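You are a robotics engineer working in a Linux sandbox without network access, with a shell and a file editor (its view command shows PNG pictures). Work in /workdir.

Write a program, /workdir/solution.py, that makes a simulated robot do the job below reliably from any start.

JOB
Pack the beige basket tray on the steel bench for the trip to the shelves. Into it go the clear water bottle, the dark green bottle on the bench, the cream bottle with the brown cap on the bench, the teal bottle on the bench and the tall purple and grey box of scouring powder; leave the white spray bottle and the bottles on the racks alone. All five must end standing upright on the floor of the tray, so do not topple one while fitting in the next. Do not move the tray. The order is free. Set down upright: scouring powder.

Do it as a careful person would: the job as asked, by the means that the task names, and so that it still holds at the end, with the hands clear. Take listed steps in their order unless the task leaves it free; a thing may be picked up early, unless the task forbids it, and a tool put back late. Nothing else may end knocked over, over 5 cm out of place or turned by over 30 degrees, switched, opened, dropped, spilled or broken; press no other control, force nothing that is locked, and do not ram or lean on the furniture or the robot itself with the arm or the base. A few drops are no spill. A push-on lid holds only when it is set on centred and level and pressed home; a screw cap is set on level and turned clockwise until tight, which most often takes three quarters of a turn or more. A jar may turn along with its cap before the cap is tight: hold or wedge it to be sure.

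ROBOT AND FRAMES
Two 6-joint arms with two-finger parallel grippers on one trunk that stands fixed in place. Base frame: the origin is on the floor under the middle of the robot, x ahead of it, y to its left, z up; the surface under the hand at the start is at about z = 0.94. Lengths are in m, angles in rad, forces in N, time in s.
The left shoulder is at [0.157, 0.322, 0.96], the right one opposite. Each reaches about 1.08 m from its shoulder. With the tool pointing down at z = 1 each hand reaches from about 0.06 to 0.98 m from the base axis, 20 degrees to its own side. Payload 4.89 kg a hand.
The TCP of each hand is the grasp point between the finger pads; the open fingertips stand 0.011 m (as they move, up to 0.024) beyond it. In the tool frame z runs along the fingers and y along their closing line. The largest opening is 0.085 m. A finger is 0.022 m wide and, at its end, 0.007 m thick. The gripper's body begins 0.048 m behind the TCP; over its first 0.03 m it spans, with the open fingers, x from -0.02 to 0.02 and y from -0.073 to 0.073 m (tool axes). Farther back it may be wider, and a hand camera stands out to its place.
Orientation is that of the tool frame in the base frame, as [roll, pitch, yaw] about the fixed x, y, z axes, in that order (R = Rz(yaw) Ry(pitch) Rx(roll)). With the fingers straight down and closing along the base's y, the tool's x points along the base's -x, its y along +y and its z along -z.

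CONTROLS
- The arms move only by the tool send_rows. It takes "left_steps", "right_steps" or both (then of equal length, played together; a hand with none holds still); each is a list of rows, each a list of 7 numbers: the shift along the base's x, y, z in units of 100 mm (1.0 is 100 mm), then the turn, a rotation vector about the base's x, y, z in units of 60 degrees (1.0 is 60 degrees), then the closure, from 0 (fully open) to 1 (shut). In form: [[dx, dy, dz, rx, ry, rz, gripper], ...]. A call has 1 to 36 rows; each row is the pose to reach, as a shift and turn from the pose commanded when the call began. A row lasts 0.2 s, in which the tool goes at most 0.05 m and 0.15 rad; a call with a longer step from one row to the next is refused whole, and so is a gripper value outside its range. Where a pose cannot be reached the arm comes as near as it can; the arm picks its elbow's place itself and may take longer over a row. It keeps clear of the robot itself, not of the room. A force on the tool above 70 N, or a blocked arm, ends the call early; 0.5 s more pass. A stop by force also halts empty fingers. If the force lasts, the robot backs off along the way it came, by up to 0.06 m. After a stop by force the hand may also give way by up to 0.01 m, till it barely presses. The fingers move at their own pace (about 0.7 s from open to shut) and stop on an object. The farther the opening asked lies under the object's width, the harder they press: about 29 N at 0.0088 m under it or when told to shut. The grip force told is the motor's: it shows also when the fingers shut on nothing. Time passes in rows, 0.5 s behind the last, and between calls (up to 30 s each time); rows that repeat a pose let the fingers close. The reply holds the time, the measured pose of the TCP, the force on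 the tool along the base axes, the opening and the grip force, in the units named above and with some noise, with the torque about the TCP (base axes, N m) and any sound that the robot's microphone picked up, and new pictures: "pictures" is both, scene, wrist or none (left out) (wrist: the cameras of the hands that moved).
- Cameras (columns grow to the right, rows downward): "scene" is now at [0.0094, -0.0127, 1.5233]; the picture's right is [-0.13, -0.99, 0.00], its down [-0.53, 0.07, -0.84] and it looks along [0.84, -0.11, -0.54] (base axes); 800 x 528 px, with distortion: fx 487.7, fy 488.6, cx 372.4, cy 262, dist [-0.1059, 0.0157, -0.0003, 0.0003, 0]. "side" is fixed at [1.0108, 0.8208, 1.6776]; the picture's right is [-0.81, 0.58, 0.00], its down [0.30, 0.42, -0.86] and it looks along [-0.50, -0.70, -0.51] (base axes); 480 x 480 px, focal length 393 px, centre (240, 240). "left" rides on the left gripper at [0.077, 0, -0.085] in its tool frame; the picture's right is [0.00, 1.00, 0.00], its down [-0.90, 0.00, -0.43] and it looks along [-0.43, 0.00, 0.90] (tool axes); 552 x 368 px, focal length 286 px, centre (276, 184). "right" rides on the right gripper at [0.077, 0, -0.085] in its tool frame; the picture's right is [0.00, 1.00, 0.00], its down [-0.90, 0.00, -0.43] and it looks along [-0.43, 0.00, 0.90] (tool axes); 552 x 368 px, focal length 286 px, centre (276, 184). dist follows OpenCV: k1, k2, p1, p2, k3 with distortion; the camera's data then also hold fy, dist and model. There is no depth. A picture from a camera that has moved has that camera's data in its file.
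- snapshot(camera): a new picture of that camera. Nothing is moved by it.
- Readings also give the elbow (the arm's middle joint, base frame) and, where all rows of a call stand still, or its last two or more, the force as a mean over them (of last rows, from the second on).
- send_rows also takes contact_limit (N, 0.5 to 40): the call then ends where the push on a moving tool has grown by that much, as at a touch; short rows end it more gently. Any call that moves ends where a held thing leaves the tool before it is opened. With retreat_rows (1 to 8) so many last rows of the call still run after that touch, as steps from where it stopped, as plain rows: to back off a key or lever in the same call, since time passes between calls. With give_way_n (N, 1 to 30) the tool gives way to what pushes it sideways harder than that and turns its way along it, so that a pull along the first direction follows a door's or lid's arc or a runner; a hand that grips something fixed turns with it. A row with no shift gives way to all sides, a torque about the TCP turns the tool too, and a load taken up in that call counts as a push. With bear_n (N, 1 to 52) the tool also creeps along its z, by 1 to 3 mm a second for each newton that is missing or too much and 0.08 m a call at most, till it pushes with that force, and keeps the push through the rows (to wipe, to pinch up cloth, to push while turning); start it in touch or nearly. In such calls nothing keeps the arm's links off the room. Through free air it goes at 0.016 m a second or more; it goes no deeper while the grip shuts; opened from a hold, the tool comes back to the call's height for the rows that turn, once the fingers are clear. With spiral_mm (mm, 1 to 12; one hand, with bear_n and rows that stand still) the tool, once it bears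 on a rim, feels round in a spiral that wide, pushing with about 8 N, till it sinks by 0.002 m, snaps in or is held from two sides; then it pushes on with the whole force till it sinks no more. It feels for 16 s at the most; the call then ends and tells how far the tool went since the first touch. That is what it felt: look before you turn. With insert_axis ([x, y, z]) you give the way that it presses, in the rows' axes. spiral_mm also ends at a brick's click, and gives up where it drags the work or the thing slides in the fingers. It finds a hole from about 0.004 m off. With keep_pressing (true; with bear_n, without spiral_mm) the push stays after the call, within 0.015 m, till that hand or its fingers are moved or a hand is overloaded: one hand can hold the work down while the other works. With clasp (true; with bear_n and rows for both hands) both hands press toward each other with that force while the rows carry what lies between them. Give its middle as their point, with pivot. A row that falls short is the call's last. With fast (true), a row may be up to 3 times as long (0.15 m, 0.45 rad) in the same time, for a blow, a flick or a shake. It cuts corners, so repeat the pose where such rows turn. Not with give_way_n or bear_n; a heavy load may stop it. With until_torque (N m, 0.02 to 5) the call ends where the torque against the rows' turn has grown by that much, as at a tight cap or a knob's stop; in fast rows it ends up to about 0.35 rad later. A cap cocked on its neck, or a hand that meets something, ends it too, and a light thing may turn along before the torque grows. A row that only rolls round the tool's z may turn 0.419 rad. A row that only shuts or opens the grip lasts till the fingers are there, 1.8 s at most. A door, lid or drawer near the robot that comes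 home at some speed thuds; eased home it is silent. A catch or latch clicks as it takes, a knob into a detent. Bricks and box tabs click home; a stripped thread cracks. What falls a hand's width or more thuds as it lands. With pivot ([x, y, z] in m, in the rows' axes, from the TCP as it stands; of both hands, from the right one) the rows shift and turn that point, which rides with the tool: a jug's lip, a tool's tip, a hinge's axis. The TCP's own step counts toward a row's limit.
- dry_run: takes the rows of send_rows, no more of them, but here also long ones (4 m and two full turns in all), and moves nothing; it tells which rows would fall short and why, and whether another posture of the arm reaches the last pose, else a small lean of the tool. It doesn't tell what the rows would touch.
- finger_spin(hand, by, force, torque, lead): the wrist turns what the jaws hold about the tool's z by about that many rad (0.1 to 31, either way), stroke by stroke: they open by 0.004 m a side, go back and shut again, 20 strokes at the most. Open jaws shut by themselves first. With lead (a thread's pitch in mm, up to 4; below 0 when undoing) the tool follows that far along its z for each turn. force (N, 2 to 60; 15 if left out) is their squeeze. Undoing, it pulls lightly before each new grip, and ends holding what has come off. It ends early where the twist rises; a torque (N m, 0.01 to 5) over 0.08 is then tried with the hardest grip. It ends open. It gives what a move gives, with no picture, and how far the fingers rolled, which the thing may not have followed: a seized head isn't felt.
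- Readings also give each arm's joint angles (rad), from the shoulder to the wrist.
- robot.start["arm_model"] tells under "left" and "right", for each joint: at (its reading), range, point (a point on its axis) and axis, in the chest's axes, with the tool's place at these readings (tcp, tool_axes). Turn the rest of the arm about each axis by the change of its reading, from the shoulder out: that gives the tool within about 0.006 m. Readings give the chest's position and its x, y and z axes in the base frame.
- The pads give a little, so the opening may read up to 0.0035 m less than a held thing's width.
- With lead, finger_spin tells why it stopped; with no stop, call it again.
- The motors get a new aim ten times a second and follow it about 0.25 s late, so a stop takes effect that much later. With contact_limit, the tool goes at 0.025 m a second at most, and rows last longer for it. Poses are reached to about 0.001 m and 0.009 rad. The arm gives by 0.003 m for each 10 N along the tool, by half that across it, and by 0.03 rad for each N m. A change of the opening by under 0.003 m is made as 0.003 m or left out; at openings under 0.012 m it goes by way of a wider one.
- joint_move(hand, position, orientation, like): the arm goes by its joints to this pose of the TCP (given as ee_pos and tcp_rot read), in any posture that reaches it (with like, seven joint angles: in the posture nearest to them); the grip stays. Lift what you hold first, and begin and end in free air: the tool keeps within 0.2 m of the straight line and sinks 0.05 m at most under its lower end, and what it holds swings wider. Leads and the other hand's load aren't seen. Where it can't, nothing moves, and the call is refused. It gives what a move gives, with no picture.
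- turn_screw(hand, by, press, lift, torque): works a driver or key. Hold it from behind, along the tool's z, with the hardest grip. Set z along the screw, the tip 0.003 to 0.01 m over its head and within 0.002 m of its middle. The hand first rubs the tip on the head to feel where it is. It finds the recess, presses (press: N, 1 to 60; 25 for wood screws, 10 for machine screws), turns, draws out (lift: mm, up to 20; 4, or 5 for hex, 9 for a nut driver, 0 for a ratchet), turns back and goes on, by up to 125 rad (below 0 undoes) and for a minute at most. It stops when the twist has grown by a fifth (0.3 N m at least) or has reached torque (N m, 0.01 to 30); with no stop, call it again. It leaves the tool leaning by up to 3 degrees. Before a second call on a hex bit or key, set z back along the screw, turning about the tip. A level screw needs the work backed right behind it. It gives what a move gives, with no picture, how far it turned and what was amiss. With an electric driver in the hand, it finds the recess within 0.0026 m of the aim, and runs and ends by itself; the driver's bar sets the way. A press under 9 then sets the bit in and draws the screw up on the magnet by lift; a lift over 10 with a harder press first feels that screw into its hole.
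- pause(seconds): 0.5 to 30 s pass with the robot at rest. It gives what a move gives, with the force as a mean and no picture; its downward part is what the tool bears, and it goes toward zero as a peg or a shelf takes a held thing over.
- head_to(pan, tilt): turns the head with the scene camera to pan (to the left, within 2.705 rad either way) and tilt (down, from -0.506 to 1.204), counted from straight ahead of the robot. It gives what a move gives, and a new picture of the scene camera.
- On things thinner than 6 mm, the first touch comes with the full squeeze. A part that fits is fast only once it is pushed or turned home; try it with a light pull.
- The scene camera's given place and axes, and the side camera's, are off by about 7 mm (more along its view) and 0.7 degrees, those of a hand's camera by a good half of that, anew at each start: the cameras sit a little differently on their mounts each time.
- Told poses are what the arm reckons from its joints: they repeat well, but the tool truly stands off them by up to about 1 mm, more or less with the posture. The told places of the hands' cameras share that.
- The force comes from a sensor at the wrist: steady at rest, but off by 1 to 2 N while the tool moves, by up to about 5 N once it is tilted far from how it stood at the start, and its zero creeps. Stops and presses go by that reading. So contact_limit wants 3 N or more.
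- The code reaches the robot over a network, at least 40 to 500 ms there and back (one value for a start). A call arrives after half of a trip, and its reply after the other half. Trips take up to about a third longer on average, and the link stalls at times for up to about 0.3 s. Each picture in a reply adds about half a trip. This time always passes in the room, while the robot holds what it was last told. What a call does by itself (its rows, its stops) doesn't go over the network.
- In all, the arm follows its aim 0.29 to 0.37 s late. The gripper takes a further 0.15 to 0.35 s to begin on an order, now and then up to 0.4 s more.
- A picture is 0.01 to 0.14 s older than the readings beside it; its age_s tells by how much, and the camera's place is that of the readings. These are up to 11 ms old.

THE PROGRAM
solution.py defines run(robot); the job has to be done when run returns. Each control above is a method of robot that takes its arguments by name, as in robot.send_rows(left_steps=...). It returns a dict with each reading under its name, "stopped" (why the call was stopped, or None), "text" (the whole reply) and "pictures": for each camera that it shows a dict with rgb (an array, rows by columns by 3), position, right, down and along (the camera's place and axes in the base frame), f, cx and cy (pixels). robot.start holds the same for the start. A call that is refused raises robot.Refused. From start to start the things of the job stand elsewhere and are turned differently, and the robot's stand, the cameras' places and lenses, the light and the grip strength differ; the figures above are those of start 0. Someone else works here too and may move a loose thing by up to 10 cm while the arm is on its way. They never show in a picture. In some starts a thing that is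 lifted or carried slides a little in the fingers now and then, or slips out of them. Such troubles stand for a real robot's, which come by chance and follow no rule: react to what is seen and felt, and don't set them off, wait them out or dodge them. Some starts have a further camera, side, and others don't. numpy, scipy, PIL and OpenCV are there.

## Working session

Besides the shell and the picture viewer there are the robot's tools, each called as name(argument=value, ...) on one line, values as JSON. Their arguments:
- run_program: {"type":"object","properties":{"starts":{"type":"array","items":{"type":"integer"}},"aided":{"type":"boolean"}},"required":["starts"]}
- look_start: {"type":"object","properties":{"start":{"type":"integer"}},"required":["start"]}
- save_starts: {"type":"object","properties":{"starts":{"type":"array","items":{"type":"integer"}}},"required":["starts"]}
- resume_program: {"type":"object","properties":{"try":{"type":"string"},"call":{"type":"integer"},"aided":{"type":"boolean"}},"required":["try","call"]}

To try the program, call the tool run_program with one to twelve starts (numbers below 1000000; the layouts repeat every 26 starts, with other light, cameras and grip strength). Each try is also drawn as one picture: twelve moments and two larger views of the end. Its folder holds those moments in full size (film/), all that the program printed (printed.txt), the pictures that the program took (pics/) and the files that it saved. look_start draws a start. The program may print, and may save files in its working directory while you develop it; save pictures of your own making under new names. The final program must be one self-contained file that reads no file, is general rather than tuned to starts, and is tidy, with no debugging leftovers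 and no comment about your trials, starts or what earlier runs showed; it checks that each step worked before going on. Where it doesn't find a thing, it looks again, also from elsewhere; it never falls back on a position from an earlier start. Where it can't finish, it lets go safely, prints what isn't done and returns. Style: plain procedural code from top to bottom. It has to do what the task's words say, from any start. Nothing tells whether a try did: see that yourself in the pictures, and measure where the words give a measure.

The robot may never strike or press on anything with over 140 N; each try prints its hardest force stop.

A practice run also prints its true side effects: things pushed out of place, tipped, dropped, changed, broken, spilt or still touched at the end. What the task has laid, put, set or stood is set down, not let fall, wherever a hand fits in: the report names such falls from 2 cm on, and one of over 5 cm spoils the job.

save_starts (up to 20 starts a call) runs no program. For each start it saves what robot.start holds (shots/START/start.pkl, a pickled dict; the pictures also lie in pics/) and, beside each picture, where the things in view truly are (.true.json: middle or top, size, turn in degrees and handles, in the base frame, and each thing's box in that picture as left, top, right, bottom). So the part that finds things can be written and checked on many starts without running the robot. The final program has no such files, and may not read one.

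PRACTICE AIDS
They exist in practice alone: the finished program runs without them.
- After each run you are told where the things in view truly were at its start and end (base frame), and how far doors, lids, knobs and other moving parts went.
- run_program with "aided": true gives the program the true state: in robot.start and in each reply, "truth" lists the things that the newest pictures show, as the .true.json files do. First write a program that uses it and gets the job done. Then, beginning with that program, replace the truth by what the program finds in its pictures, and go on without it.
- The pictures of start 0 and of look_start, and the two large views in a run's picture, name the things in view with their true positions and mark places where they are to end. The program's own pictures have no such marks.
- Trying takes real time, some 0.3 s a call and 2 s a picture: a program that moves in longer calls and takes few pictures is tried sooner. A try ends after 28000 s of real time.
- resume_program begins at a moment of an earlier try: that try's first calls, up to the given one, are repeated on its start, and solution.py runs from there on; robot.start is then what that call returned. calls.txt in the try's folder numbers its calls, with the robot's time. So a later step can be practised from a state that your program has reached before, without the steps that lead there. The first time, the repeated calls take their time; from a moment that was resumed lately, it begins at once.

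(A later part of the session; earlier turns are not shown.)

```bash
cd /workdir; mkdir -p dev; cat > dev/lst.py <<'E'
import pickle,json,glob,numpy as np,os
for s in range(40):
    if not os.path.exists(f'shots/{s}'): continue
    st=pickle.load(open(f'shots/{s}/start.pkl','rb'))
    T={}
    for f in glob.glob(f'shots/{s}/pics/*.true.json'):
        for t in json.load(open(f))['things']:
            if 'centre' in t and t['name'] not in('bottle cap','lid'): T[t['name']]=t
    print(s,list(st['pictures']),st['head pan, tilt'],np.round(st['pictures']['scene']['position'],3),st['pictures']['scene']['f'],st['pictures']['scene']['rgb'].shape,st['pictures']['left']['f'],st['chest position'],'L',st['left_ee_pos'],'R',st['right_ee_pos'])
    for n in sorted(T): t=T[n];print('    ',n,t['centre'],t['size'],t['yaw'],t['foot_top_z'])
E
python3 dev/lst.py
```

```text
0 ['scene', 'right', 'left', 'side'] [-0.133, 0.567] [ 0.009 -0.013  1.523] 487.7 (528, 800, 3) 285.7 [0.0001, 0.0, 0.9599] L [0.4068, 0.5751, 1.2246] R [0.5429, -0.2921, 1.1887]
     basket tray [0.744, -0.136, 0.978] [0.362, 0.294, 0.076] 51.0 [0.94, 1.016]
     floor cleaner bottle [0.559, -0.566, 1.051] [0.087, 0.046, 0.222] -171.0 [0.94, 1.162]
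     scouring powder box [0.866, 0.297, 1.04] [0.075, 0.075, 0.2] 0.0 [0.94, 1.14]
     tile cleaner bottle [0.829, 0.18, 1.051] [0.111, 0.054, 0.222] 173.0 [0.94, 1.162]
     toilet cleaner bottle [0.77, -0.48, 1.051] [0.099, 0.051, 0.222] 158.0 [0.94, 1.162]
     water bottle [0.473, 0.282, 1.046] [0.064, 0.064, 0.213] 2.0 [0.94, 1.153]
1 ['scene', 'right', 'left', 'side'] [-0.063, 0.613] [ 0.008 -0.006  1.519] 404.5 (528, 800, 3) 285.7 [-0.0001, 0.0001, 0.9599] L [0.4587, 0.1203, 1.2274] R [0.5024, -0.2479, 1.2327]
     basket tray [0.541, -0.099, 0.978] [0.362, 0.294, 0.076] -49.0 [0.94, 1.016]
     floor cleaner bottle [0.498, -0.427, 1.051] [0.087, 0.046, 0.222] -135.0 [0.94, 1.162]
     scouring powder box [0.74, 0.391, 1.04] [0.075, 0.075, 0.2] -65.0 [0.94, 1.14]
     tile cleaner bottle [0.933, 0.081, 1.051] [0.111, 0.054, 0.222] 82.0 [0.94, 1.162]
     toilet cleaner bottle [0.915, -0.434, 1.051] [0.099, 0.051, 0.222] -109.0 [0.94, 1.162]
     water bottle [0.47, 0.336, 1.046] [0.064, 0.064, 0.213] -127.0 [0.94, 1.153]
2 ['scene', 'right', 'left', 'side'] [-0.073, 0.744] [ 0.003 -0.006  1.507] 414.9 (528, 800, 3) 285.7 [-0.0001, 0.0, 0.96] L [0.4022, 0.6055, 1.2039] R [0.4177, -0.2243, 1.2687]
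     basket tray [0.601, 0.0, 0.978] [0.362, 0.294, 0.076] -107.0 [0.94, 1.016]
     floor cleaner bottle [0.591, -0.279, 1.051] [0.087, 0.046, 0.222] 102.0 [0.94, 1.162]
     scouring powder box [0.831, 0.303, 1.04] [0.075, 0.075, 0.2] -114.0 [0.94, 1.14]
     tile cleaner bottle [0.876, -0.159, 1.051] [0.111, 0.054, 0.222] 26.0 [0.94, 1.162]
     toilet cleaner bottle [0.793, -0.357, 1.051] [0.099, 0.051, 0.222] -100.0 [0.94, 1.162]
     water bottle [0.565, 0.36, 1.046] [0.064, 0.064, 0.213] -129.0 [0.94, 1.153]
3 ['scene', 'right', 'left', 'side'] [0.007, 0.749] [3.000e-03 1.000e-03 1.506e+00] 441.1 (528, 800, 3) 285.7 [-0.0002, -0.0002, 0.9599] L [0.3755, 0.0962, 1.2461] R [0.4852, -0.2813, 1.2367]
     basket tray [0.65, -0.05, 0.978] [0.362, 0.294, 0.076] -90.0 [0.94, 1.016]
     floor cleaner bottle [0.726, -0.321, 1.051] [0.087, 0.046, 0.222] 91.0 [0.94, 1.162]
     scouring powder box [0.573, 0.295, 1.04] [0.075, 0.075, 0.2] -69.0 [0.94, 1.14]
     tile cleaner bottle [0.876, -0.189, 1.051] [0.111, 0.054, 0.222] 180.0 [0.94, 1.162]
     toilet cleaner bottle [0.902, -0.422, 1.051] [0.099, 0.051, 0.222] -144.0 [0.94, 1.162]
     water bottle [0.462, 0.218, 1.046] [0.064, 0.064, 0.213] 162.0 [0.94, 1.153]
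4 ['scene', 'right', 'left', 'side'] [-0.26, 0.503] [ 0.009 -0.025  1.53 ] 485.8 (528, 800, 3) 285.7 [-0.0002, 0.0001, 0.96] L [0.3911, 0.5706, 1.2605] R [0.4688, -0.3083, 1.2368]
     basket tray [0.65, -0.05, 0.978] [0.362, 0.294, 0.076] -90.0 [0.94, 1.016]
     floor cleaner bottle [0.63, -0.529, 1.051] [0.087, 0.046, 0.222] 52.0 [0.94, 1.162]
     scouring powder box [0.805, 0.245, 1.04] [0.075, 0.075, 0.2] 119.0 [0.94, 1.14]
     tile cleaner bottle [0.94, -0.22, 1.051] [0.111, 0.054, 0.222] 133.0 [0.94, 1.162]
     toilet cleaner bottle [0.759, -0.509, 1.051] [0.099, 0.051, 0.222] -12.0 [0.94, 1.162]
     water bottle [0.69, 0.193, 1.046] [0.064, 0.064, 0.213] -83.0 [0.94, 1.153]
5 ['scene', 'right', 'left', 'side'] [0.03, 0.803] [0.    0.002 1.502] 397.5 (528, 800, 3) 285.7 [0.0001, 0.0001, 0.9599] L [0.3603, 0.6228, 1.2935] R [0.5481, -0.3032, 1.2091]
     floor cleaner bottle [0.595, -0.448, 1.051] [0.087, 0.046, 0.222] -27.0 [0.94, 1.162]
     scouring powder box [0.902, 0.24, 1.04] [0.075, 0.075, 0.2] -165.0 [0.94, 1.14]
     tile cleaner bottle [0.929, -0.06, 1.051] [0.111, 0.054, 0.222] -134.0 [0.94, 1.162]
     toilet cleaner bottle [0.918, -0.381, 1.051] [0.099, 0.051, 0.222] 51.0 [0.94, 1.162]
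     water bottle [0.607, 0.398, 1.046] [0.064, 0.064, 0.213] -117.0 [0.94, 1.153]
6 ['scene', 'right', 'left', 'side'] [-0.126, 0.504] [ 0.011 -0.012  1.529] 400.0 (528, 800, 3) 285.7 [0.0001, 0.0, 0.9599] L [0.5188, 0.2121, 1.2097] R [0.4082, -0.2416, 1.2638]
     basket tray [0.748, -0.007, 0.978] [0.362, 0.294, 0.076] -88.0 [0.94, 1.016]
     floor cleaner bottle [0.555, -0.475, 1.051] [0.087, 0.046, 0.222] -116.0 [0.94, 1.162]
     scouring powder box [0.574, 0.355, 1.04] [0.075, 0.075, 0.2] -46.0 [0.94, 1.14]
     tile cleaner bottle [0.986, 0.116, 1.051] [0.111, 0.054, 0.222] 164.0 [0.94, 1.162]
     toilet cleaner bottle [0.886, -0.277, 1.051] [0.099, 0.051, 0.222] -12.0 [0.94, 1.162]
     water bottle [0.529, 0.11, 1.046] [0.064, 0.064, 0.213] 128.0 [0.94, 1.153]
7 ['scene', 'right', 'left', 'side'] [0.002, 0.604] [0.009 0.    1.52 ] 490.0 (528, 800, 3) 285.7 [0.0002, 0.0, 0.9602] L [0.3897, 0.5944, 1.2173] R [0.4731, -0.3008, 1.2035]
     basket tray [0.569, -0.082, 0.978] [0.362, 0.294, 0.076] 2.0 [0.94, 1.016]
     floor cleaner bottle [0.595, -0.286, 1.051] [0.087, 0.046, 0.222] 1.0 [0.94, 1.162]
     scouring powder box [0.78, 0.183, 1.04] [0.075, 0.075, 0.2] -21.0 [0.94, 1.14]
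     tile cleaner bottle [0.897, 0.034, 1.051] [0.111, 0.054, 0.222] -116.0 [0.94, 1.162]
     toilet cleaner bottle [0.733, -0.392, 1.051] [0.099, 0.051, 0.222] 156.0 [0.94, 1.162]
     water bottle [0.47, 0.316, 1.046] [0.064, 0.064, 0.213] -69.0 [0.94, 1.153]
8 ['scene', 'right', 'left', 'side'] [-0.061, 0.668] [ 0.006 -0.006  1.514] 472.2 (528, 800, 3) 285.7 [0.0, 0.0001, 0.9599] L [0.3774, 0.0913, 1.2577] R [0.3526, -0.1632, 1.2828]
     basket tray [0.525, -0.022, 0.978] [0.362, 0.294, 0.076] 4.0 [0.94, 1.016]
     floor cleaner bottle [0.444, -0.37, 1.051] [0.087, 0.046, 0.222] -57.0 [0.94, 1.162]
     scouring powder box [0.531, 0.333, 1.04] [0.075, 0.075, 0.2] -9.0 [0.94, 1.14]
     tile cleaner bottle [0.884, 0.012, 1.051] [0.111, 0.054, 0.222] 137.0 [0.94, 1.162]
     toilet cleaner bottle [0.689, -0.464, 1.051] [0.099, 0.051, 0.222] -7.0 [0.94, 1.162]
     water bottle [0.546, 0.217, 1.046] [0.064, 0.064, 0.213] -12.0 [0.94, 1.153]
9 ['scene', 'right', 'left', 'side'] [-0.25, 0.661] [ 0.004 -0.023  1.514] 449.6 (528, 800, 3) 285.7 [0.0001, -0.0001, 0.96] L [0.4232, 0.5206, 1.2638] R [0.3858, -0.2752, 1.2923]
     basket tray [0.582, -0.18, 0.978] [0.362, 0.294, 0.076] 112.0 [0.94, 1.016]
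     floor cleaner bottle [0.539, -0.492, 1.051] [0.087, 0.046, 0.222] -155.0 [0.94, 1.162]
     scouring powder box [0.727, 0.283, 1.04] [0.075, 0.075, 0.2] -157.0 [0.94, 1.14]
     tile cleaner bottle [0.868, -0.226, 1.051] [0.111, 0.054, 0.222] -166.0 [0.94, 1.162]
     toilet cleaner bottle [0.568, -0.601, 1.051] [0.099, 0.051, 0.222] 43.0 [0.94, 1.162]
     water bottle [0.407, 0.19, 1.046] [0.064, 0.064, 0.213] -175.0 [0.94, 1.153]
10 ['scene', 'right', 'left', 'side'] [0.072, 0.572] [0.01  0.007 1.523] 481.4 (528, 800, 3) 285.7 [-0.0, 0.0001, 0.9599] L [0.5145, 0.2233, 1.1897] R [0.5034, -0.2471, 1.2253]
     basket tray [0.595, -0.043, 0.978] [0.362, 0.294, 0.076] 39.0 [0.94, 1.016]
     floor cleaner bottle [0.572, -0.324, 1.051] [0.087, 0.046, 0.222] 167.0 [0.94, 1.162]
     scouring powder box [0.915, 0.209, 1.04] [0.075, 0.075, 0.2] -68.0 [0.94, 1.14]
     tile cleaner bottle [0.936, 0.031, 1.051] [0.111, 0.054, 0.222] 140.0 [0.94, 1.162]
     toilet cleaner bottle [0.898, -0.203, 1.051] [0.099, 0.051, 0.222] 94.0 [0.94, 1.162]
     water bottle [0.501, 0.251, 1.046] [0.064, 0.064, 0.213] -138.0 [0.94, 1.153]
11 ['scene', 'right', 'left', 'side'] [-0.007, 0.52] [ 1.200e-02 -1.000e-03  1.528e+00] 409.5 (528, 800, 3) 285.7 [-0.0002, 0.0, 0.9602] L [0.4549, 0.1347, 1.1859] R [0.4454, -0.1645, 1.2253]
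     basket tray [0.65, -0.05, 0.978] [0.362, 0.294, 0.076] -90.0 [0.94, 1.016]
     floor cleaner bottle [0.488, -0.306, 1.051] [0.087, 0.046, 0.222] 139.0 [0.94, 1.162]
     scouring powder box [0.574, 0.395, 1.04] [0.075, 0.075, 0.2] -30.0 [0.94, 1.14]
     tile cleaner bottle [0.956, 0.058, 1.051] [0.111, 0.054, 0.222] -106.0 [0.94, 1.162]
     toilet cleaner bottle [0.842, -0.426, 1.051] [0.099, 0.051, 0.222] -79.0 [0.94, 1.162]
     water bottle [0.553, 0.21, 1.046] [0.064, 0.064, 0.213] 43.0 [0.94, 1.153]
12 ['scene', 'right', 'left', 'side'] [-0.108, 0.7] [ 0.005 -0.01   1.511] 427.8 (528, 800, 3) 285.7 [0.0, 0.0001, 0.9601] L [0.3974, 0.5878, 1.2248] R [0.4671, -0.3093, 1.2553]
     basket tray [0.619, -0.144, 0.978] [0.362, 0.294, 0.076] 135.0 [0.94, 1.016]
     floor cleaner bottle [0.467, -0.475, 1.051] [0.087, 0.046, 0.222] 22.0 [0.94, 1.162]
     scouring powder box [0.905, 0.403, 1.04] [0.075, 0.075, 0.2] 7.0 [0.94, 1.14]
     tile cleaner bottle [0.935, 0.117, 1.051] [0.111, 0.054, 0.222] 123.0 [0.94, 1.162]
     toilet cleaner bottle [0.749, -0.5, 1.051] [0.099, 0.051, 0.222] 20.0 [0.94, 1.162]
     water bottle [0.586, 0.398, 1.046] [0.064, 0.064, 0.213] 116.0 [0.94, 1.153]
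13 ['scene', 'right', 'left', 'side'] [-0.211, 0.724] [ 0.002 -0.019  1.509] 383.2 (528, 800, 3) 285.7 [-0.0, 0.0, 0.96] L [0.3667, 0.1266, 1.2705] R [0.4429, -0.1685, 1.2178]
     basket tray [0.506, -0.008, 0.978] [0.362, 0.294, 0.076] -175.0 [0.94, 1.016]
     floor cleaner bottle [0.479, -0.273, 1.051] [0.087, 0.046, 0.222] -68.0 [0.94, 1.162]
     scouring powder box [0.694, 0.266, 1.04] [0.075, 0.075, 0.2] -13.0 [0.94, 1.14]
     tile cleaner bottle [0.884, 0.106, 1.051] [0.111, 0.054, 0.222] -129.0 [0.94, 1.162]
     toilet cleaner bottle [0.861, -0.31, 1.051] [0.099, 0.051, 0.222] -12.0 [0.94, 1.162]
     water bottle [0.501, 0.248, 1.046] [0.064, 0.064, 0.213] -91.0 [0.94, 1.153]
14 ['scene', 'right', 'left', 'side'] [-0.07, 0.524] [ 0.011 -0.007  1.528] 417.1 (528, 800, 3) 285.7 [0.0, 0.0001, 0.96] L [0.5117, 0.229, 1.187] R [0.4389, -0.18, 1.2202]
     basket tray [0.607, -0.007, 0.978] [0.362, 0.294, 0.076] 62.0 [0.94, 1.016]
     floor cleaner bottle [0.632, -0.428, 1.051] [0.087, 0.046, 0.222] 80.0 [0.94, 1.162]
     scouring powder box [0.756, 0.476, 1.04] [0.075, 0.075, 0.2] -166.0 [0.94, 1.14]
     tile cleaner bottle [0.928, 0.12, 1.051] [0.111, 0.054, 0.222] 11.0 [0.94, 1.162]
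     toilet cleaner bottle [0.772, -0.474, 1.051] [0.099, 0.051, 0.222] -3.0 [0.94, 1.162]
     water bottle [0.595, 0.299, 1.046] [0.064, 0.064, 0.213] 2.0 [0.94, 1.153]
15 ['scene', 'right', 'left', 'side'] [0.07, 0.642] [0.007 0.007 1.516] 503.2 (528, 800, 3) 285.7 [0.0, 0.0001, 0.9601] L [0.4648, 0.3135, 1.2554] R [0.3757, -0.0986, 1.2546]
     basket tray [0.541, 0.135, 0.978] [0.362, 0.294, 0.076] 100.0 [0.94, 1.016]
     floor cleaner bottle [0.425, -0.349, 1.051] [0.087, 0.046, 0.222] -30.0 [0.94, 1.162]
     scouring powder box [0.782, 0.41, 1.04] [0.075, 0.075, 0.2] 75.0 [0.94, 1.14]
     tile cleaner bottle [0.848, 0.043, 1.051] [0.111, 0.054, 0.222] -37.0 [0.94, 1.162]
     toilet cleaner bottle [0.674, -0.293, 1.051] [0.099, 0.051, 0.222] -74.0 [0.94, 1.162]
     water bottle [0.489, 0.482, 1.046] [0.064, 0.064, 0.213] -148.0 [0.94, 1.153]
16 ['scene', 'right', 'left', 'side'] [0.091, 0.681] [0.006 0.008 1.513] 433.3 (528, 800, 3) 285.7 [-0.0001, -0.0002, 0.9599] L [0.3431, 0.642, 1.2842] R [0.524, -0.1995, 1.2051]
     basket tray [0.5, -0.046, 0.978] [0.362, 0.294, 0.076] -1.0 [0.94, 1.016]
     floor cleaner bottle [0.607, -0.284, 1.051] [0.087, 0.046, 0.222] 150.0 [0.94, 1.162]
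     scouring powder box [0.844, 0.432, 1.04] [0.075, 0.075, 0.2] -98.0 [0.94, 1.14]
     tile cleaner bottle [0.796, -0.025, 1.051] [0.111, 0.054, 0.222] 7.0 [0.94, 1.162]
     toilet cleaner bottle [0.775, -0.203, 1.051] [0.099, 0.051, 0.222] -34.0 [0.94, 1.162]
     water bottle [0.627, 0.489, 1.046] [0.064, 0.064, 0.213] -69.0 [0.94, 1.153]
17 ['scene', 'right', 'left', 'side'] [-0.049, 0.724] [ 0.004 -0.004  1.509] 466.9 (528, 800, 3) 285.7 [-0.0001, -0.0, 0.96] L [0.3824, 0.6007, 1.2152] R [0.4842, -0.2822, 1.2213]
     basket tray [0.623, -0.053, 0.978] [0.362, 0.294, 0.076] 178.0 [0.94, 1.016]
     floor cleaner bottle [0.492, -0.5, 1.051] [0.087, 0.046, 0.222] -49.0 [0.94, 1.162]
     scouring powder box [0.952, 0.285, 1.04] [0.075, 0.075, 0.2] 107.0 [0.94, 1.14]
     tile cleaner bottle [0.932, -0.113, 1.051] [0.111, 0.054, 0.222] 12.0 [0.94, 1.162]
     toilet cleaner bottle [0.908, -0.344, 1.051] [0.099, 0.051, 0.222] 137.0 [0.94, 1.162]
     water bottle [0.572, 0.487, 1.046] [0.064, 0.064, 0.213] 118.0 [0.94, 1.153]
18 ['scene', 'right', 'left', 'side'] [0.014, 0.686] [6.000e-03 1.000e-03 1.512e+00] 383.2 (528, 800, 3) 285.7 [-0.0, -0.0, 0.9599] L [0.3711, 0.1136, 1.2745] R [0.5563, -0.3915, 1.1907]
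     basket tray [0.489, -0.059, 0.978] [0.362, 0.294, 0.076] 95.0 [0.94, 1.016]
     floor cleaner bottle [0.477, -0.349, 1.051] [0.087, 0.046, 0.222] 30.0 [0.94, 1.162]
     scouring powder box [0.619, 0.227, 1.04] [0.075, 0.075, 0.2] -105.0 [0.94, 1.14]
     tile cleaner bottle [0.785, -0.139, 1.051] [0.111, 0.054, 0.222] -120.0 [0.94, 1.162]
     toilet cleaner bottle [0.91, -0.514, 1.051] [0.099, 0.051, 0.222] 20.0 [0.94, 1.162]
     water bottle [0.483, 0.36, 1.046] [0.064, 0.064, 0.213] 42.0 [0.94, 1.153]
19 ['scene', 'right', 'left', 'side'] [0.086, 0.794] [0.    0.007 1.502] 409.3 (528, 800, 3) 285.7 [-0.0, 0.0, 0.9602] L [0.4955, 0.2624, 1.1891] R [0.3494, -0.1695, 1.2839]
     basket tray [0.591, 0.019, 0.978] [0.362, 0.294, 0.076] -167.0 [0.94, 1.016]
     floor cleaner bottle [0.661, -0.447, 1.051] [0.087, 0.046, 0.222] 167.0 [0.94, 1.162]
     scouring powder box [0.605, 0.477, 1.04] [0.075, 0.075, 0.2] -171.0 [0.94, 1.14]
     tile cleaner bottle [0.885, -0.133, 1.051] [0.111, 0.054, 0.222] -39.0 [0.94, 1.162]
     toilet cleaner bottle [0.468, -0.275, 1.051] [0.099, 0.051, 0.222] 112.0 [0.94, 1.162]
     water bottle [0.521, 0.286, 1.046] [0.064, 0.064, 0.213] -28.0 [0.94, 1.153]
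20 ['scene', 'right', 'left', 'side'] [-0.063, 0.752] [ 0.004 -0.006  1.505] 459.9 (528, 800, 3) 285.7 [0.0001, 0.0, 0.9601] L [0.4475, 0.157, 1.2379] R [0.3542, -0.158, 1.2923]
     basket tray [0.586, 0.055, 0.978] [0.362, 0.294, 0.076] 5.0 [0.94, 1.016]
     floor cleaner bottle [0.46, -0.513, 1.051] [0.087, 0.046, 0.222] -35.0 [0.94, 1.162]
     scouring powder box [0.577, 0.327, 1.04] [0.075, 0.075, 0.2] 57.0 [0.94, 1.14]
     tile cleaner bottle [0.916, -0.056, 1.051] [0.111, 0.054, 0.222] 52.0 [0.94, 1.162]
     toilet cleaner bottle [0.767, -0.271, 1.051] [0.099, 0.051, 0.222] -53.0 [0.94, 1.162]
     water bottle [0.442, 0.38, 1.046] [0.064, 0.064, 0.213] -168.0 [0.94, 1.153]
21 ['scene', 'right', 'left', 'side'] [-0.161, 0.771] [ 1.000e-03 -1.400e-02  1.504e+00] 423.8 (528, 800, 3) 285.7 [0.0, 0.0, 0.9599] L [0.3967, 0.5766, 1.2665] R [0.4281, -0.203, 1.263]
     basket tray [0.602, -0.15, 0.978] [0.362, 0.294, 0.076] -76.0 [0.94, 1.016]
     floor cleaner bottle [0.444, -0.445, 1.051] [0.087, 0.046, 0.222] 110.0 [0.94, 1.162]
     scouring powder box [0.741, 0.319, 1.04] [0.075, 0.075, 0.2] -119.0 [0.94, 1.14]
     tile cleaner bottle [0.897, 0.04, 1.051] [0.111, 0.054, 0.222] -36.0 [0.94, 1.162]
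     toilet cleaner bottle [0.856, -0.383, 1.051] [0.099, 0.051, 0.222] 151.0 [0.94, 1.162]
     water bottle [0.568, 0.22, 1.046] [0.064, 0.064, 0.213] 99.0 [0.94, 1.153]
22 ['scene', 'right', 'left', 'side'] [-0.124, 0.579] [ 0.009 -0.012  1.522] 423.6 (528, 800, 3) 285.7 [-0.0002, 0.0001, 0.9599] L [0.3694, 0.6101, 1.2636] R [0.4284, -0.2027, 1.2499]
     basket tray [0.606, 0.006, 0.978] [0.362, 0.294, 0.076] 7.0 [0.94, 1.016]
     floor cleaner bottle [0.666, -0.488, 1.051] [0.087, 0.046, 0.222] -62.0 [0.94, 1.162]
     scouring powder box [0.877, 0.283, 1.04] [0.075, 0.075, 0.2] -85.0 [0.94, 1.14]
     tile cleaner bottle [0.952, 0.051, 1.051] [0.111, 0.054, 0.222] 180.0 [0.94, 1.162]
     toilet cleaner bottle [0.812, -0.499, 1.051] [0.099, 0.051, 0.222] -64.0 [0.94, 1.162]
     water bottle [0.737, 0.365, 1.046] [0.064, 0.064, 0.213] -60.0 [0.94, 1.153]
23 ['scene', 'right', 'left', 'side'] [0.082, 0.693] [0.005 0.007 1.512] 414.7 (528, 800, 3) 285.7 [-0.0001, -0.0001, 0.96] L [0.3759, 0.6406, 1.1964] R [0.4561, -0.1317, 1.1923]
     basket tray [0.541, 0.106, 0.978] [0.362, 0.294, 0.076] 63.0 [0.94, 1.016]
     floor cleaner bottle [0.515, -0.437, 1.051] [0.087, 0.046, 0.222] 20.0 [0.94, 1.162]
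     scouring powder box [0.91, 0.406, 1.04] [0.075, 0.075, 0.2] -27.0 [0.94, 1.14]
     tile cleaner bottle [0.861, -0.115, 1.051] [0.111, 0.054, 0.222] -5.0 [0.94, 1.162]
     toilet cleaner bottle [0.651, -0.248, 1.051] [0.099, 0.051, 0.222] -170.0 [0.94, 1.162]
     water bottle [0.42, 0.487, 1.046] [0.064, 0.064, 0.213] 31.0 [0.94, 1.153]
24 ['scene', 'right', 'left', 'side'] [0.152, 0.737] [0.002 0.014 1.508] 416.2 (528, 800, 3) 285.7 [0.0, -0.0, 0.96] L [0.5004, 0.2522, 1.224] R [0.5187, -0.2119, 1.2009]
     basket tray [0.616, 0.02, 0.978] [0.362, 0.294, 0.076] -70.0 [0.94, 1.016]
     floor cleaner bottle [0.617, -0.359, 1.051] [0.087, 0.046, 0.222] 81.0 [0.94, 1.162]
     scouring powder box [0.659, 0.314, 1.04] [0.075, 0.075, 0.2] 131.0 [0.94, 1.14]
     tile cleaner bottle [0.949, 0.001, 1.051] [0.111, 0.054, 0.222] -170.0 [0.94, 1.162]
     toilet cleaner bottle [0.889, -0.404, 1.051] [0.099, 0.051, 0.222] 63.0 [0.94, 1.162]
     water bottle [0.556, 0.503, 1.046] [0.064, 0.064, 0.213] -146.0 [0.94, 1.153]
25 ['scene', 'right', 'left', 'side'] [-0.145, 0.637] [ 0.007 -0.014  1.517] 466.3 (528, 800, 3) 285.7 [0.0001, 0.0, 0.9601] L [0.3727, 0.6155, 1.2087] R [0.5253, -0.196, 1.2057]
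     basket tray [0.605, 0.027, 0.978] [0.362, 0.294, 0.076] -73.0 [0.94, 1.016]
     floor cleaner bottle [0.421, -0.37, 1.051] [0.087, 0.046, 0.222] 54.0 [0.94, 1.162]
     scouring powder box [0.766, 0.321, 1.04] [0.075, 0.075, 0.2] -134.0 [0.94, 1.14]
     tile cleaner bottle [0.939, 0.039, 1.051] [0.111, 0.054, 0.222] -72.0 [0.94, 1.162]
     toilet cleaner bottle [0.545, -0.483, 1.051] [0.099, 0.051, 0.222] -39.0 [0.94, 1.162]
     water bottle [0.58, 0.345, 1.046] [0.064, 0.064, 0.213] 179.0 [0.94, 1.153]
26 ['scene', 'right', 'left', 'side'] [-0.108, 0.559] [ 0.01  -0.01   1.524] 424.8 (528, 800, 3) 285.7 [-0.0002, -0.0, 0.9601] L [0.4232, 0.5708, 1.1959] R [0.5719, -0.2845, 1.1857]
     basket tray [0.744, -0.136, 0.978] [0.362, 0.294, 0.076] 51.0 [0.94, 1.016]
     floor cleaner bottle [0.559, -0.566, 1.051] [0.087, 0.046, 0.222] -171.0 [0.94, 1.162]
     scouring powder box [0.866, 0.297, 1.04] [0.075, 0.075, 0.2] 0.0 [0.94, 1.14]
     tile cleaner bottle [0.829, 0.18, 1.051] [0.111, 0.054, 0.222] 173.0 [0.94, 1.162]
     toilet cleaner bottle [0.77, -0.48, 1.051] [0.099, 0.051, 0.222] 158.0 [0.94, 1.162]
     water bottle [0.473, 0.282, 1.046] [0.064, 0.064, 0.213] 2.0 [0.94, 1.153]
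27 ['scene', 'right', 'left', 'side'] [-0.105, 0.792] [ 0.    -0.009  1.503] 415.0 (528, 800, 3) 285.7 [-0.0002, 0.0001, 0.96] L [0.3718, 0.1119, 1.2929] R [0.4945, -0.2644, 1.233]
     basket tray [0.541, -0.099, 0.978] [0.362, 0.294, 0.076] -49.0 [0.94, 1.016]
     floor cleaner bottle [0.498, -0.427, 1.051] [0.087, 0.046, 0.222] -135.0 [0.94, 1.162]
     scouring powder box [0.74, 0.391, 1.04] [0.075, 0.075, 0.2] -65.0 [0.94, 1.14]
     tile cleaner bottle [0.933, 0.081, 1.051] [0.111, 0.054, 0.222] 82.0 [0.94, 1.162]
     toilet cleaner bottle [0.915, -0.434, 1.051] [0.099, 0.051, 0.222] -109.0 [0.94, 1.162]
     water bottle [0.47, 0.336, 1.046] [0.064, 0.064, 0.213] -127.0 [0.94, 1.153]
28 ['scene', 'right', 'left', 'side'] [0.003, 0.731] [0.004 0.    1.508] 419.0 (528, 800, 3) 285.7 [-0.0002, 0.0001, 0.96] L [0.3658, 0.6167, 1.2851] R [0.4302, -0.1996, 1.243]
     basket tray [0.601, 0.0, 0.978] [0.362, 0.294, 0.076] -107.0 [0.94, 1.016]
     floor cleaner bottle [0.591, -0.279, 1.051] [0.087, 0.046, 0.222] 102.0 [0.94, 1.162]
     scouring powder box [0.831, 0.303, 1.04] [0.075, 0.075, 0.2] -114.0 [0.94, 1.14]
     tile cleaner bottle [0.876, -0.159, 1.051] [0.111, 0.054, 0.222] 26.0 [0.94, 1.162]
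     toilet cleaner bottle [0.793, -0.357, 1.051] [0.099, 0.051, 0.222] -100.0 [0.94, 1.162]
     water bottle [0.565, 0.36, 1.046] [0.064, 0.064, 0.213] -129.0 [0.94, 1.153]
29 ['scene', 'right', 'left', 'side'] [-0.002, 0.688] [ 0.006 -0.     1.512] 402.7 (528, 800, 3) 285.7 [-0.0001, 0.0001, 0.9602] L [0.3723, 0.1098, 1.2419] R [0.3497, -0.1679, 1.279]
     basket tray [0.65, -0.05, 0.978] [0.362, 0.294, 0.076] -90.0 [0.94, 1.016]
     floor cleaner bottle [0.726, -0.321, 1.051] [0.087, 0.046, 0.222] 91.0 [0.94, 1.162]
     scouring powder box [0.573, 0.295, 1.04] [0.075, 0.075, 0.2] -69.0 [0.94, 1.14]
     tile cleaner bottle [0.876, -0.189, 1.051] [0.111, 0.054, 0.222] 180.0 [0.94, 1.162]
     toilet cleaner bottle [0.902, -0.422, 1.051] [0.099, 0.051, 0.222] -144.0 [0.94, 1.162]
     water bottle [0.462, 0.218, 1.046] [0.064, 0.064, 0.213] 162.0 [0.94, 1.153]
30 ['scene', 'right', 'left', 'side'] [-0.209, 0.518] [ 0.01  -0.02   1.528] 490.2 (528, 800, 3) 285.7 [0.0002, -0.0001, 0.9599] L [0.3785, 0.0863, 1.295] R [0.4209, -0.2167, 1.2507]
     basket tray [0.65, -0.05, 0.978] [0.362, 0.294, 0.076] -90.0 [0.94, 1.016]
     floor cleaner bottle [0.63, -0.529, 1.051] [0.087, 0.046, 0.222] 52.0 [0.94, 1.162]
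     scouring powder box [0.805, 0.245, 1.04] [0.075, 0.075, 0.2] 119.0 [0.94, 1.14]
     tile cleaner bottle [0.94, -0.22, 1.051] [0.111, 0.054, 0.222] 133.0 [0.94, 1.162]
     toilet cleaner bottle [0.759, -0.509, 1.051] [0.099, 0.051, 0.222] -12.0 [0.94, 1.162]
     water bottle [0.69, 0.193, 1.046] [0.064, 0.064, 0.213] -83.0 [0.94, 1.153]
31 ['scene', 'right', 'left', 'side'] [-0.063, 0.742] [ 0.003 -0.006  1.507] 484.6 (528, 800, 3) 285.7 [-0.0001, 0.0001, 0.96] L [0.3923, 0.6126, 1.2005] R [0.4406, -0.1746, 1.2337]
     basket tray [0.578, 0.073, 0.978] [0.362, 0.294, 0.076] -78.0 [0.94, 1.016]
     floor cleaner bottle [0.595, -0.448, 1.051] [0.087, 0.046, 0.222] -27.0 [0.94, 1.162]
     scouring powder box [0.902, 0.24, 1.04] [0.075, 0.075, 0.2] -164.0 [0.94, 1.14]
     tile cleaner bottle [0.929, -0.06, 1.051] [0.111, 0.054, 0.222] -134.0 [0.94, 1.162]
     toilet cleaner bottle [0.918, -0.381, 1.051] [0.099, 0.051, 0.222] 51.0 [0.94, 1.162]
     water bottle [0.607, 0.398, 1.046] [0.064, 0.064, 0.213] -117.0 [0.94, 1.153]
32 ['scene', 'right', 'left', 'side'] [0.003, 0.508] [0.012 0.    1.529] 388.7 (528, 800, 3) 285.7 [-0.0, 0.0, 0.96] L [0.3637, 0.135, 1.2834] R [0.5444, -0.3153, 1.1971]
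     basket tray [0.748, -0.007, 0.978] [0.362, 0.294, 0.076] -88.0 [0.94, 1.016]
     floor cleaner bottle [0.555, -0.475, 1.051] [0.087, 0.046, 0.222] -116.0 [0.94, 1.162]
     scouring powder box [0.574, 0.355, 1.04] [0.075, 0.075, 0.2] -46.0 [0.94, 1.14]
     tile cleaner bottle [0.986, 0.116, 1.051] [0.111, 0.054, 0.222] 164.0 [0.94, 1.162]
     toilet cleaner bottle [0.886, -0.277, 1.051] [0.099, 0.051, 0.222] -12.0 [0.94, 1.162]
     water bottle [0.529, 0.11, 1.046] [0.064, 0.064, 0.213] 128.0 [0.94, 1.153]
33 ['scene', 'right', 'left', 'side'] [0.03, 0.552] [0.011 0.003 1.525] 435.9 (528, 800, 3) 285.7 [0.0001, 0.0001, 0.9602] L [0.3948, 0.5928, 1.2386] R [0.4112, -0.2354, 1.291]
     basket tray [0.569, -0.082, 0.978] [0.362, 0.294, 0.076] 2.0 [0.94, 1.016]
     floor cleaner bottle [0.595, -0.286, 1.051] [0.087, 0.046, 0.222] 1.0 [0.94, 1.162]
     scouring powder box [0.78, 0.183, 1.04] [0.075, 0.075, 0.2] -21.0 [0.94, 1.14]
     tile cleaner bottle [0.897, 0.034, 1.051] [0.111, 0.054, 0.222] -116.0 [0.94, 1.162]
     toilet cleaner bottle [0.733, -0.392, 1.051] [0.099, 0.051, 0.222] 156.0 [0.94, 1.162]
     water bottle [0.47, 0.316, 1.046] [0.064, 0.064, 0.213] -69.0 [0.94, 1.153]
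34 ['scene', 'right', 'left', 'side'] [-0.112, 0.7] [ 0.005 -0.01   1.511] 466.8 (528, 800, 3) 285.7 [-0.0, 0.0001, 0.9599] L [0.3592, 0.1468, 1.2892] R [0.3439, -0.179, 1.2904]
     basket tray [0.525, -0.022, 0.978] [0.362, 0.294, 0.076] 4.0 [0.94, 1.016]
     floor cleaner bottle [0.444, -0.37, 1.051] [0.087, 0.046, 0.222] -57.0 [0.94, 1.162]
     scouring powder box [0.531, 0.333, 1.04] [0.075, 0.075, 0.2] -9.0 [0.94, 1.14]
     tile cleaner bottle [0.884, 0.012, 1.051] [0.111, 0.054, 0.222] 137.0 [0.94, 1.162]
     toilet cleaner bottle [0.689, -0.464, 1.051] [0.099, 0.051, 0.222] -7.0 [0.94, 1.162]
     water bottle [0.546, 0.217, 1.046] [0.064, 0.064, 0.213] -12.0 [0.94, 1.153]
35 ['scene', 'right', 'left', 'side'] [-0.229, 0.712] [ 0.002 -0.02   1.51 ] 420.6 (528, 800, 3) 285.7 [-0.0001, 0.0001, 0.9602] L [0.3856, 0.0413, 1.2117] R [0.4956, -0.3271, 1.25]
     basket tray [0.582, -0.18, 0.978] [0.362, 0.294, 0.076] 112.0 [0.94, 1.016]
     floor cleaner bottle [0.539, -0.492, 1.051] [0.087, 0.046, 0.222] -155.0 [0.94, 1.162]
     scouring powder box [0.727, 0.283, 1.04] [0.075, 0.075, 0.2] -157.0 [0.94, 1.14]
     tile cleaner bottle [0.868, -0.226, 1.051] [0.111, 0.054, 0.222] -166.0 [0.94, 1.162]
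     toilet cleaner bottle [0.568, -0.601, 1.051] [0.099, 0.051, 0.222] 43.0 [0.94, 1.162]
     water bottle [0.407, 0.19, 1.046] [0.064, 0.064, 0.213] -175.0 [0.94, 1.153]
36 ['scene', 'right', 'left', 'side'] [-0.047, 0.611] [ 0.009 -0.004  1.519] 462.3 (528, 800, 3) 285.7 [-0.0001, 0.0001, 0.9601] L [0.363, 0.6164, 1.2535] R [0.4933, -0.2661, 1.2176]
     basket tray [0.595, -0.043, 0.978] [0.362, 0.294, 0.076] 39.0 [0.94, 1.016]
     floor cleaner bottle [0.572, -0.324, 1.051] [0.087, 0.046, 0.222] 167.0 [0.94, 1.162]
     scouring powder box [0.915, 0.209, 1.04] [0.075, 0.075, 0.2] -68.0 [0.94, 1.14]
     tile cleaner bottle [0.936, 0.031, 1.051] [0.111, 0.054, 0.222] 140.0 [0.94, 1.162]
     toilet cleaner bottle [0.898, -0.203, 1.051] [0.099, 0.051, 0.222] 94.0 [0.94, 1.162]
     water bottle [0.501, 0.251, 1.046] [0.064, 0.064, 0.213] -138.0 [0.94, 1.153]
37 ['scene', 'right', 'left', 'side'] [0.126, 0.648] [0.007 0.012 1.516] 396.0 (528, 800, 3) 285.7 [0.0001, 0.0001, 0.96] L [0.5259, 0.1944, 1.2045] R [0.5092, -0.2333, 1.2053]
     basket tray [0.65, -0.05, 0.978] [0.362, 0.294, 0.076] -90.0 [0.94, 1.016]
     floor cleaner bottle [0.488, -0.306, 1.051] [0.087, 0.046, 0.222] 139.0 [0.94, 1.162]
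     scouring powder box [0.574, 0.395, 1.04] [0.075, 0.075, 0.2] -30.0 [0.94, 1.14]
     tile cleaner bottle [0.956, 0.058, 1.051] [0.111, 0.054, 0.222] -106.0 [0.94, 1.162]
     toilet cleaner bottle [0.842, -0.426, 1.051] [0.099, 0.051, 0.222] -79.0 [0.94, 1.162]
     water bottle [0.553, 0.21, 1.046] [0.064, 0.064, 0.213] 43.0 [0.94, 1.153]
38 ['scene', 'right', 'left', 'side'] [-0.126, 0.764] [ 0.002 -0.011  1.505] 414.9 (528, 800, 3) 285.7 [-0.0001, 0.0, 0.96] L [0.421, 0.5817, 1.1867] R [0.469, -0.3066, 1.2524]
     basket tray [0.619, -0.144, 0.978] [0.362, 0.294, 0.076] 135.0 [0.94, 1.016]
     floor cleaner bottle [0.467, -0.475, 1.051] [0.087, 0.046, 0.222] 22.0 [0.94, 1.162]
     scouring powder box [0.905, 0.403, 1.04] [0.075, 0.075, 0.2] 7.0 [0.94, 1.14]
     tile cleaner bottle [0.935, 0.117, 1.051] [0.111, 0.054, 0.222] 123.0 [0.94, 1.162]
     toilet cleaner bottle [0.749, -0.5, 1.051] [0.099, 0.051, 0.222] 20.0 [0.94, 1.162]
     water bottle [0.586, 0.398, 1.046] [0.064, 0.064, 0.213] 116.0 [0.94, 1.153]
39 ['scene', 'right', 'left', 'side'] [-0.178, 0.607] [ 0.007 -0.017  1.52 ] 438.0 (528, 800, 3) 285.7 [-0.0002, 0.0001, 0.9599] L [0.5003, 0.2536, 1.2077] R [0.4268, -0.2076, 1.2793]
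     basket tray [0.506, -0.008, 0.978] [0.362, 0.294, 0.076] -175.0 [0.94, 1.016]
     floor cleaner bottle [0.479, -0.273, 1.051] [0.087, 0.046, 0.222] -68.0 [0.94, 1.162]
     scouring powder box [0.694, 0.266, 1.04] [0.075, 0.075, 0.2] -13.0 [0.94, 1.14]
     tile cleaner bottle [0.884, 0.106, 1.051] [0.111, 0.054, 0.222] -129.0 [0.94, 1.162]
     toilet cleaner bottle [0.861, -0.31, 1.051] [0.099, 0.051, 0.222] -12.0 [0.94, 1.162]
     water bottle [0.501, 0.248, 1.046] [0.064, 0.064, 0.213] -91.0 [0.94, 1.153]
```

```bash
cd /workdir; cat > dev/mont.py <<'E'
import sys,cv2,numpy as np
def mont(ims,cols,out,scale=1.0):
    ims=[cv2.imread(i) if isinstance(i,str) else i for i in ims]
    ims=[cv2.resize(i,None,fx=scale,fy=scale,interpolation=cv2.INTER_AREA if scale<1 else cv2.INTER_CUBIC) for i in ims]
    h=max(i.shape[0] for i in ims);w=max(i.shape[1] for i in ims)
    rows=(len(ims)+cols-1)//cols
    M=np.zeros((rows*h,cols*w,3),np.uint8)
    for k,i in enumerate(ims): M[k//cols*h:k//cols*h+i.shape[0],k%cols*w:k%cols*w+i.shape[1]]=i
    cv2.imwrite(out,M)
if __name__=='__main__':
    mont(sys.argv[4:],int(sys.argv[2]),sys.argv[1],float(sys.argv[3]))
E
python3 dev/mont.py dev/m.png 2 1 shots/{1,2,3,4,5,6}/pics/000_scene.png
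```

```text
(no output)
```

View /workdir/dev/m.png

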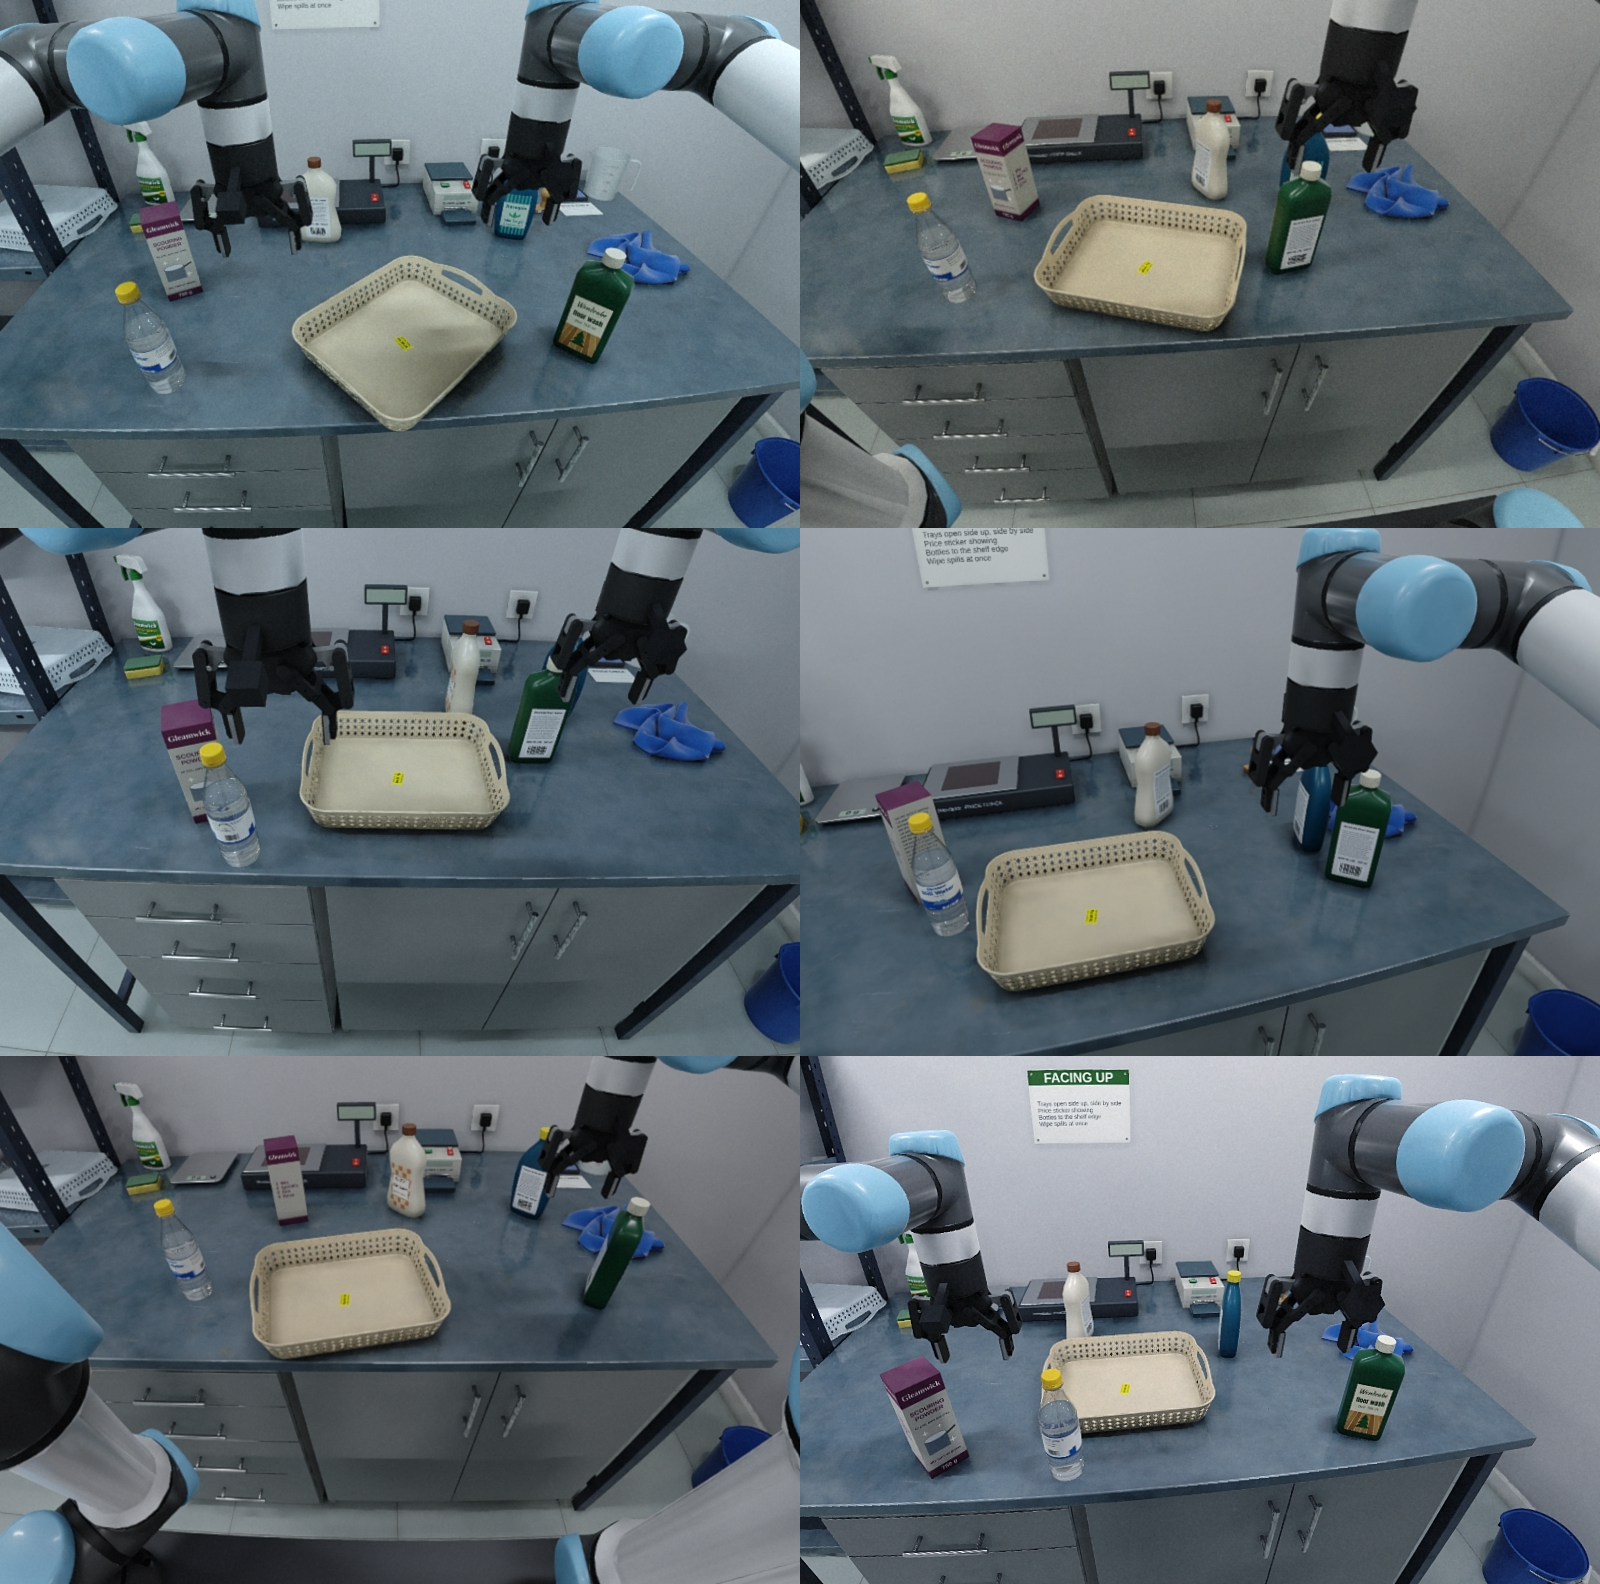

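```bash
cd /workdir; cat > dev/kin.py <<'E'
import numpy as np, pickle
from scipy.spatial.transform import Rotation as Rot
UP=np.array([0,0,1.0])
SIDE={'left':-1.0,'right':1.0}
BASE=np.array([0.06,-0.42,0.96]); L1,L2,D4,D5,D6=0.425,0.392,0.134,0.1,0.242
def tool_axes(az,tilt):
    az,tilt=np.broadcast_arrays(az,tilt)
    c,s,ct,st=np.cos(az),np.sin(az),np.cos(tilt),np.sin(tilt)
    x=np.stack([-ct*c,-ct*s,-st],-1);y=np.stack([-s,c,0*c],-1);z=np.stack([st*c,st*s,-ct],-1)
    return np.stack([x,y,z],-1)
def ik(hand,p,R):
    m=np.array([1,SIDE[hand],1])
    p=np.asarray(p)*m-BASE; x=R[...,0]*m; z=R[...,2]*m
    p5=p-D6*z
    rho=np.hypot(p5[...,0],p5[...,1])
    q1=np.arctan2(p5[...,1],p5[...,0])-np.arcsin(np.clip(D4/rho,-1,1))
    u=np.stack([np.cos(q1),np.sin(q1),0*q1],-1);n=np.stack([-np.sin(q1),np.cos(q1),0*q1],-1)
    q5=np.arccos(np.clip((z*n).sum(-1),-1,1))
    phi=np.arctan2(-(z*u).sum(-1),-z[...,2])
    w=np.cos(phi)[...,None]*u-np.sin(phi)[...,None]*UP
    p4=p5-D5*w
    r,h=(p4*u).sum(-1),p4[...,2]
    d=np.hypot(r,h)
    q3=np.arccos(np.clip((d*d-L1*L1-L2*L2)/(2*L1*L2),-1,1))
    q2=np.arctan2(r,h)-np.arctan2(L2*np.sin(q3),L1+L2*np.cos(q3))
    q4=q2+q3-phi
    q6=np.arctan2((np.cross(-w,x)*z).sum(-1),(-w*x).sum(-1))
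    return np.stack([q1,q2,q3,q4,q5,q6],-1),d
if __name__=='__main__':
    for s in range(4):
        st=pickle.load(open(f'shots/{s}/start.pkl','rb'))
        for h in SIDE:
            q,d=ik(h,st[h+'_ee_pos'],Rot.from_euler('xyz',st[h+'_tcp_rot']).as_matrix())
            print(np.round(q,3),st[h+'_joint angles'])
E
python3 dev/kin.py
python3 - <<'E'
import cv2,sys
sys.path.insert(0,'/workdir/dev')
from mont import mont
a=cv2.imread('/workdir/shots/3/pics/000_scene.png')
b=cv2.imread('/workdir/shots/3/pics/000_side.png')
c=cv2.imread('/workdir/shots/6/pics/000_side.png')
d=cv2.imread('/workdir/shots/5/pics/000_scene.png')
g=lambda i:(255*(i/255.)**0.6).astype('uint8')
mont([g(a[0:350,130:730]),g(b[50:400,0:480]),g(c[50:400]),g(d[40:390,100:700])],2,'/workdir/dev/m.png',1.6)
E
```

```text
[-0.781 -0.295  1.608  1.312  1.57  -0.781] [-0.782, -0.295, 0.0, 1.607, 1.312, 1.571, -0.782]
[-0.013 -0.019  1.473  1.454  1.57  -0.012] [-0.012, -0.019, 0.0, 1.473, 1.454, 1.571, -0.012]
[ 0.372 -0.006  1.36   1.354  1.57   0.373] [0.372, -0.005, 0.0, 1.36, 1.354, 1.571, 0.372]
[ 0.085 -0.06   1.398  1.335  1.57   0.083] [0.086, -0.059, 0.0, 1.398, 1.337, 1.571, 0.082]
[-0.848 -0.283  1.654  1.37   1.57  -0.848] [-0.848, -0.283, 0.0, 1.655, 1.37, 1.571, -0.848]
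[ 0.165 -0.197  1.42   1.222  1.57   0.166] [0.166, -0.197, 0.0, 1.419, 1.222, 1.571, 0.168]
[ 0.497 -0.111  1.41   1.304  1.57   0.493] [0.497, -0.11, 0.0, 1.408, 1.302, 1.569, 0.494]
[ 0.011 -0.125  1.445  1.319  1.57   0.011] [0.012, -0.126, 0.0, 1.445, 1.321, 1.571, 0.012]
```

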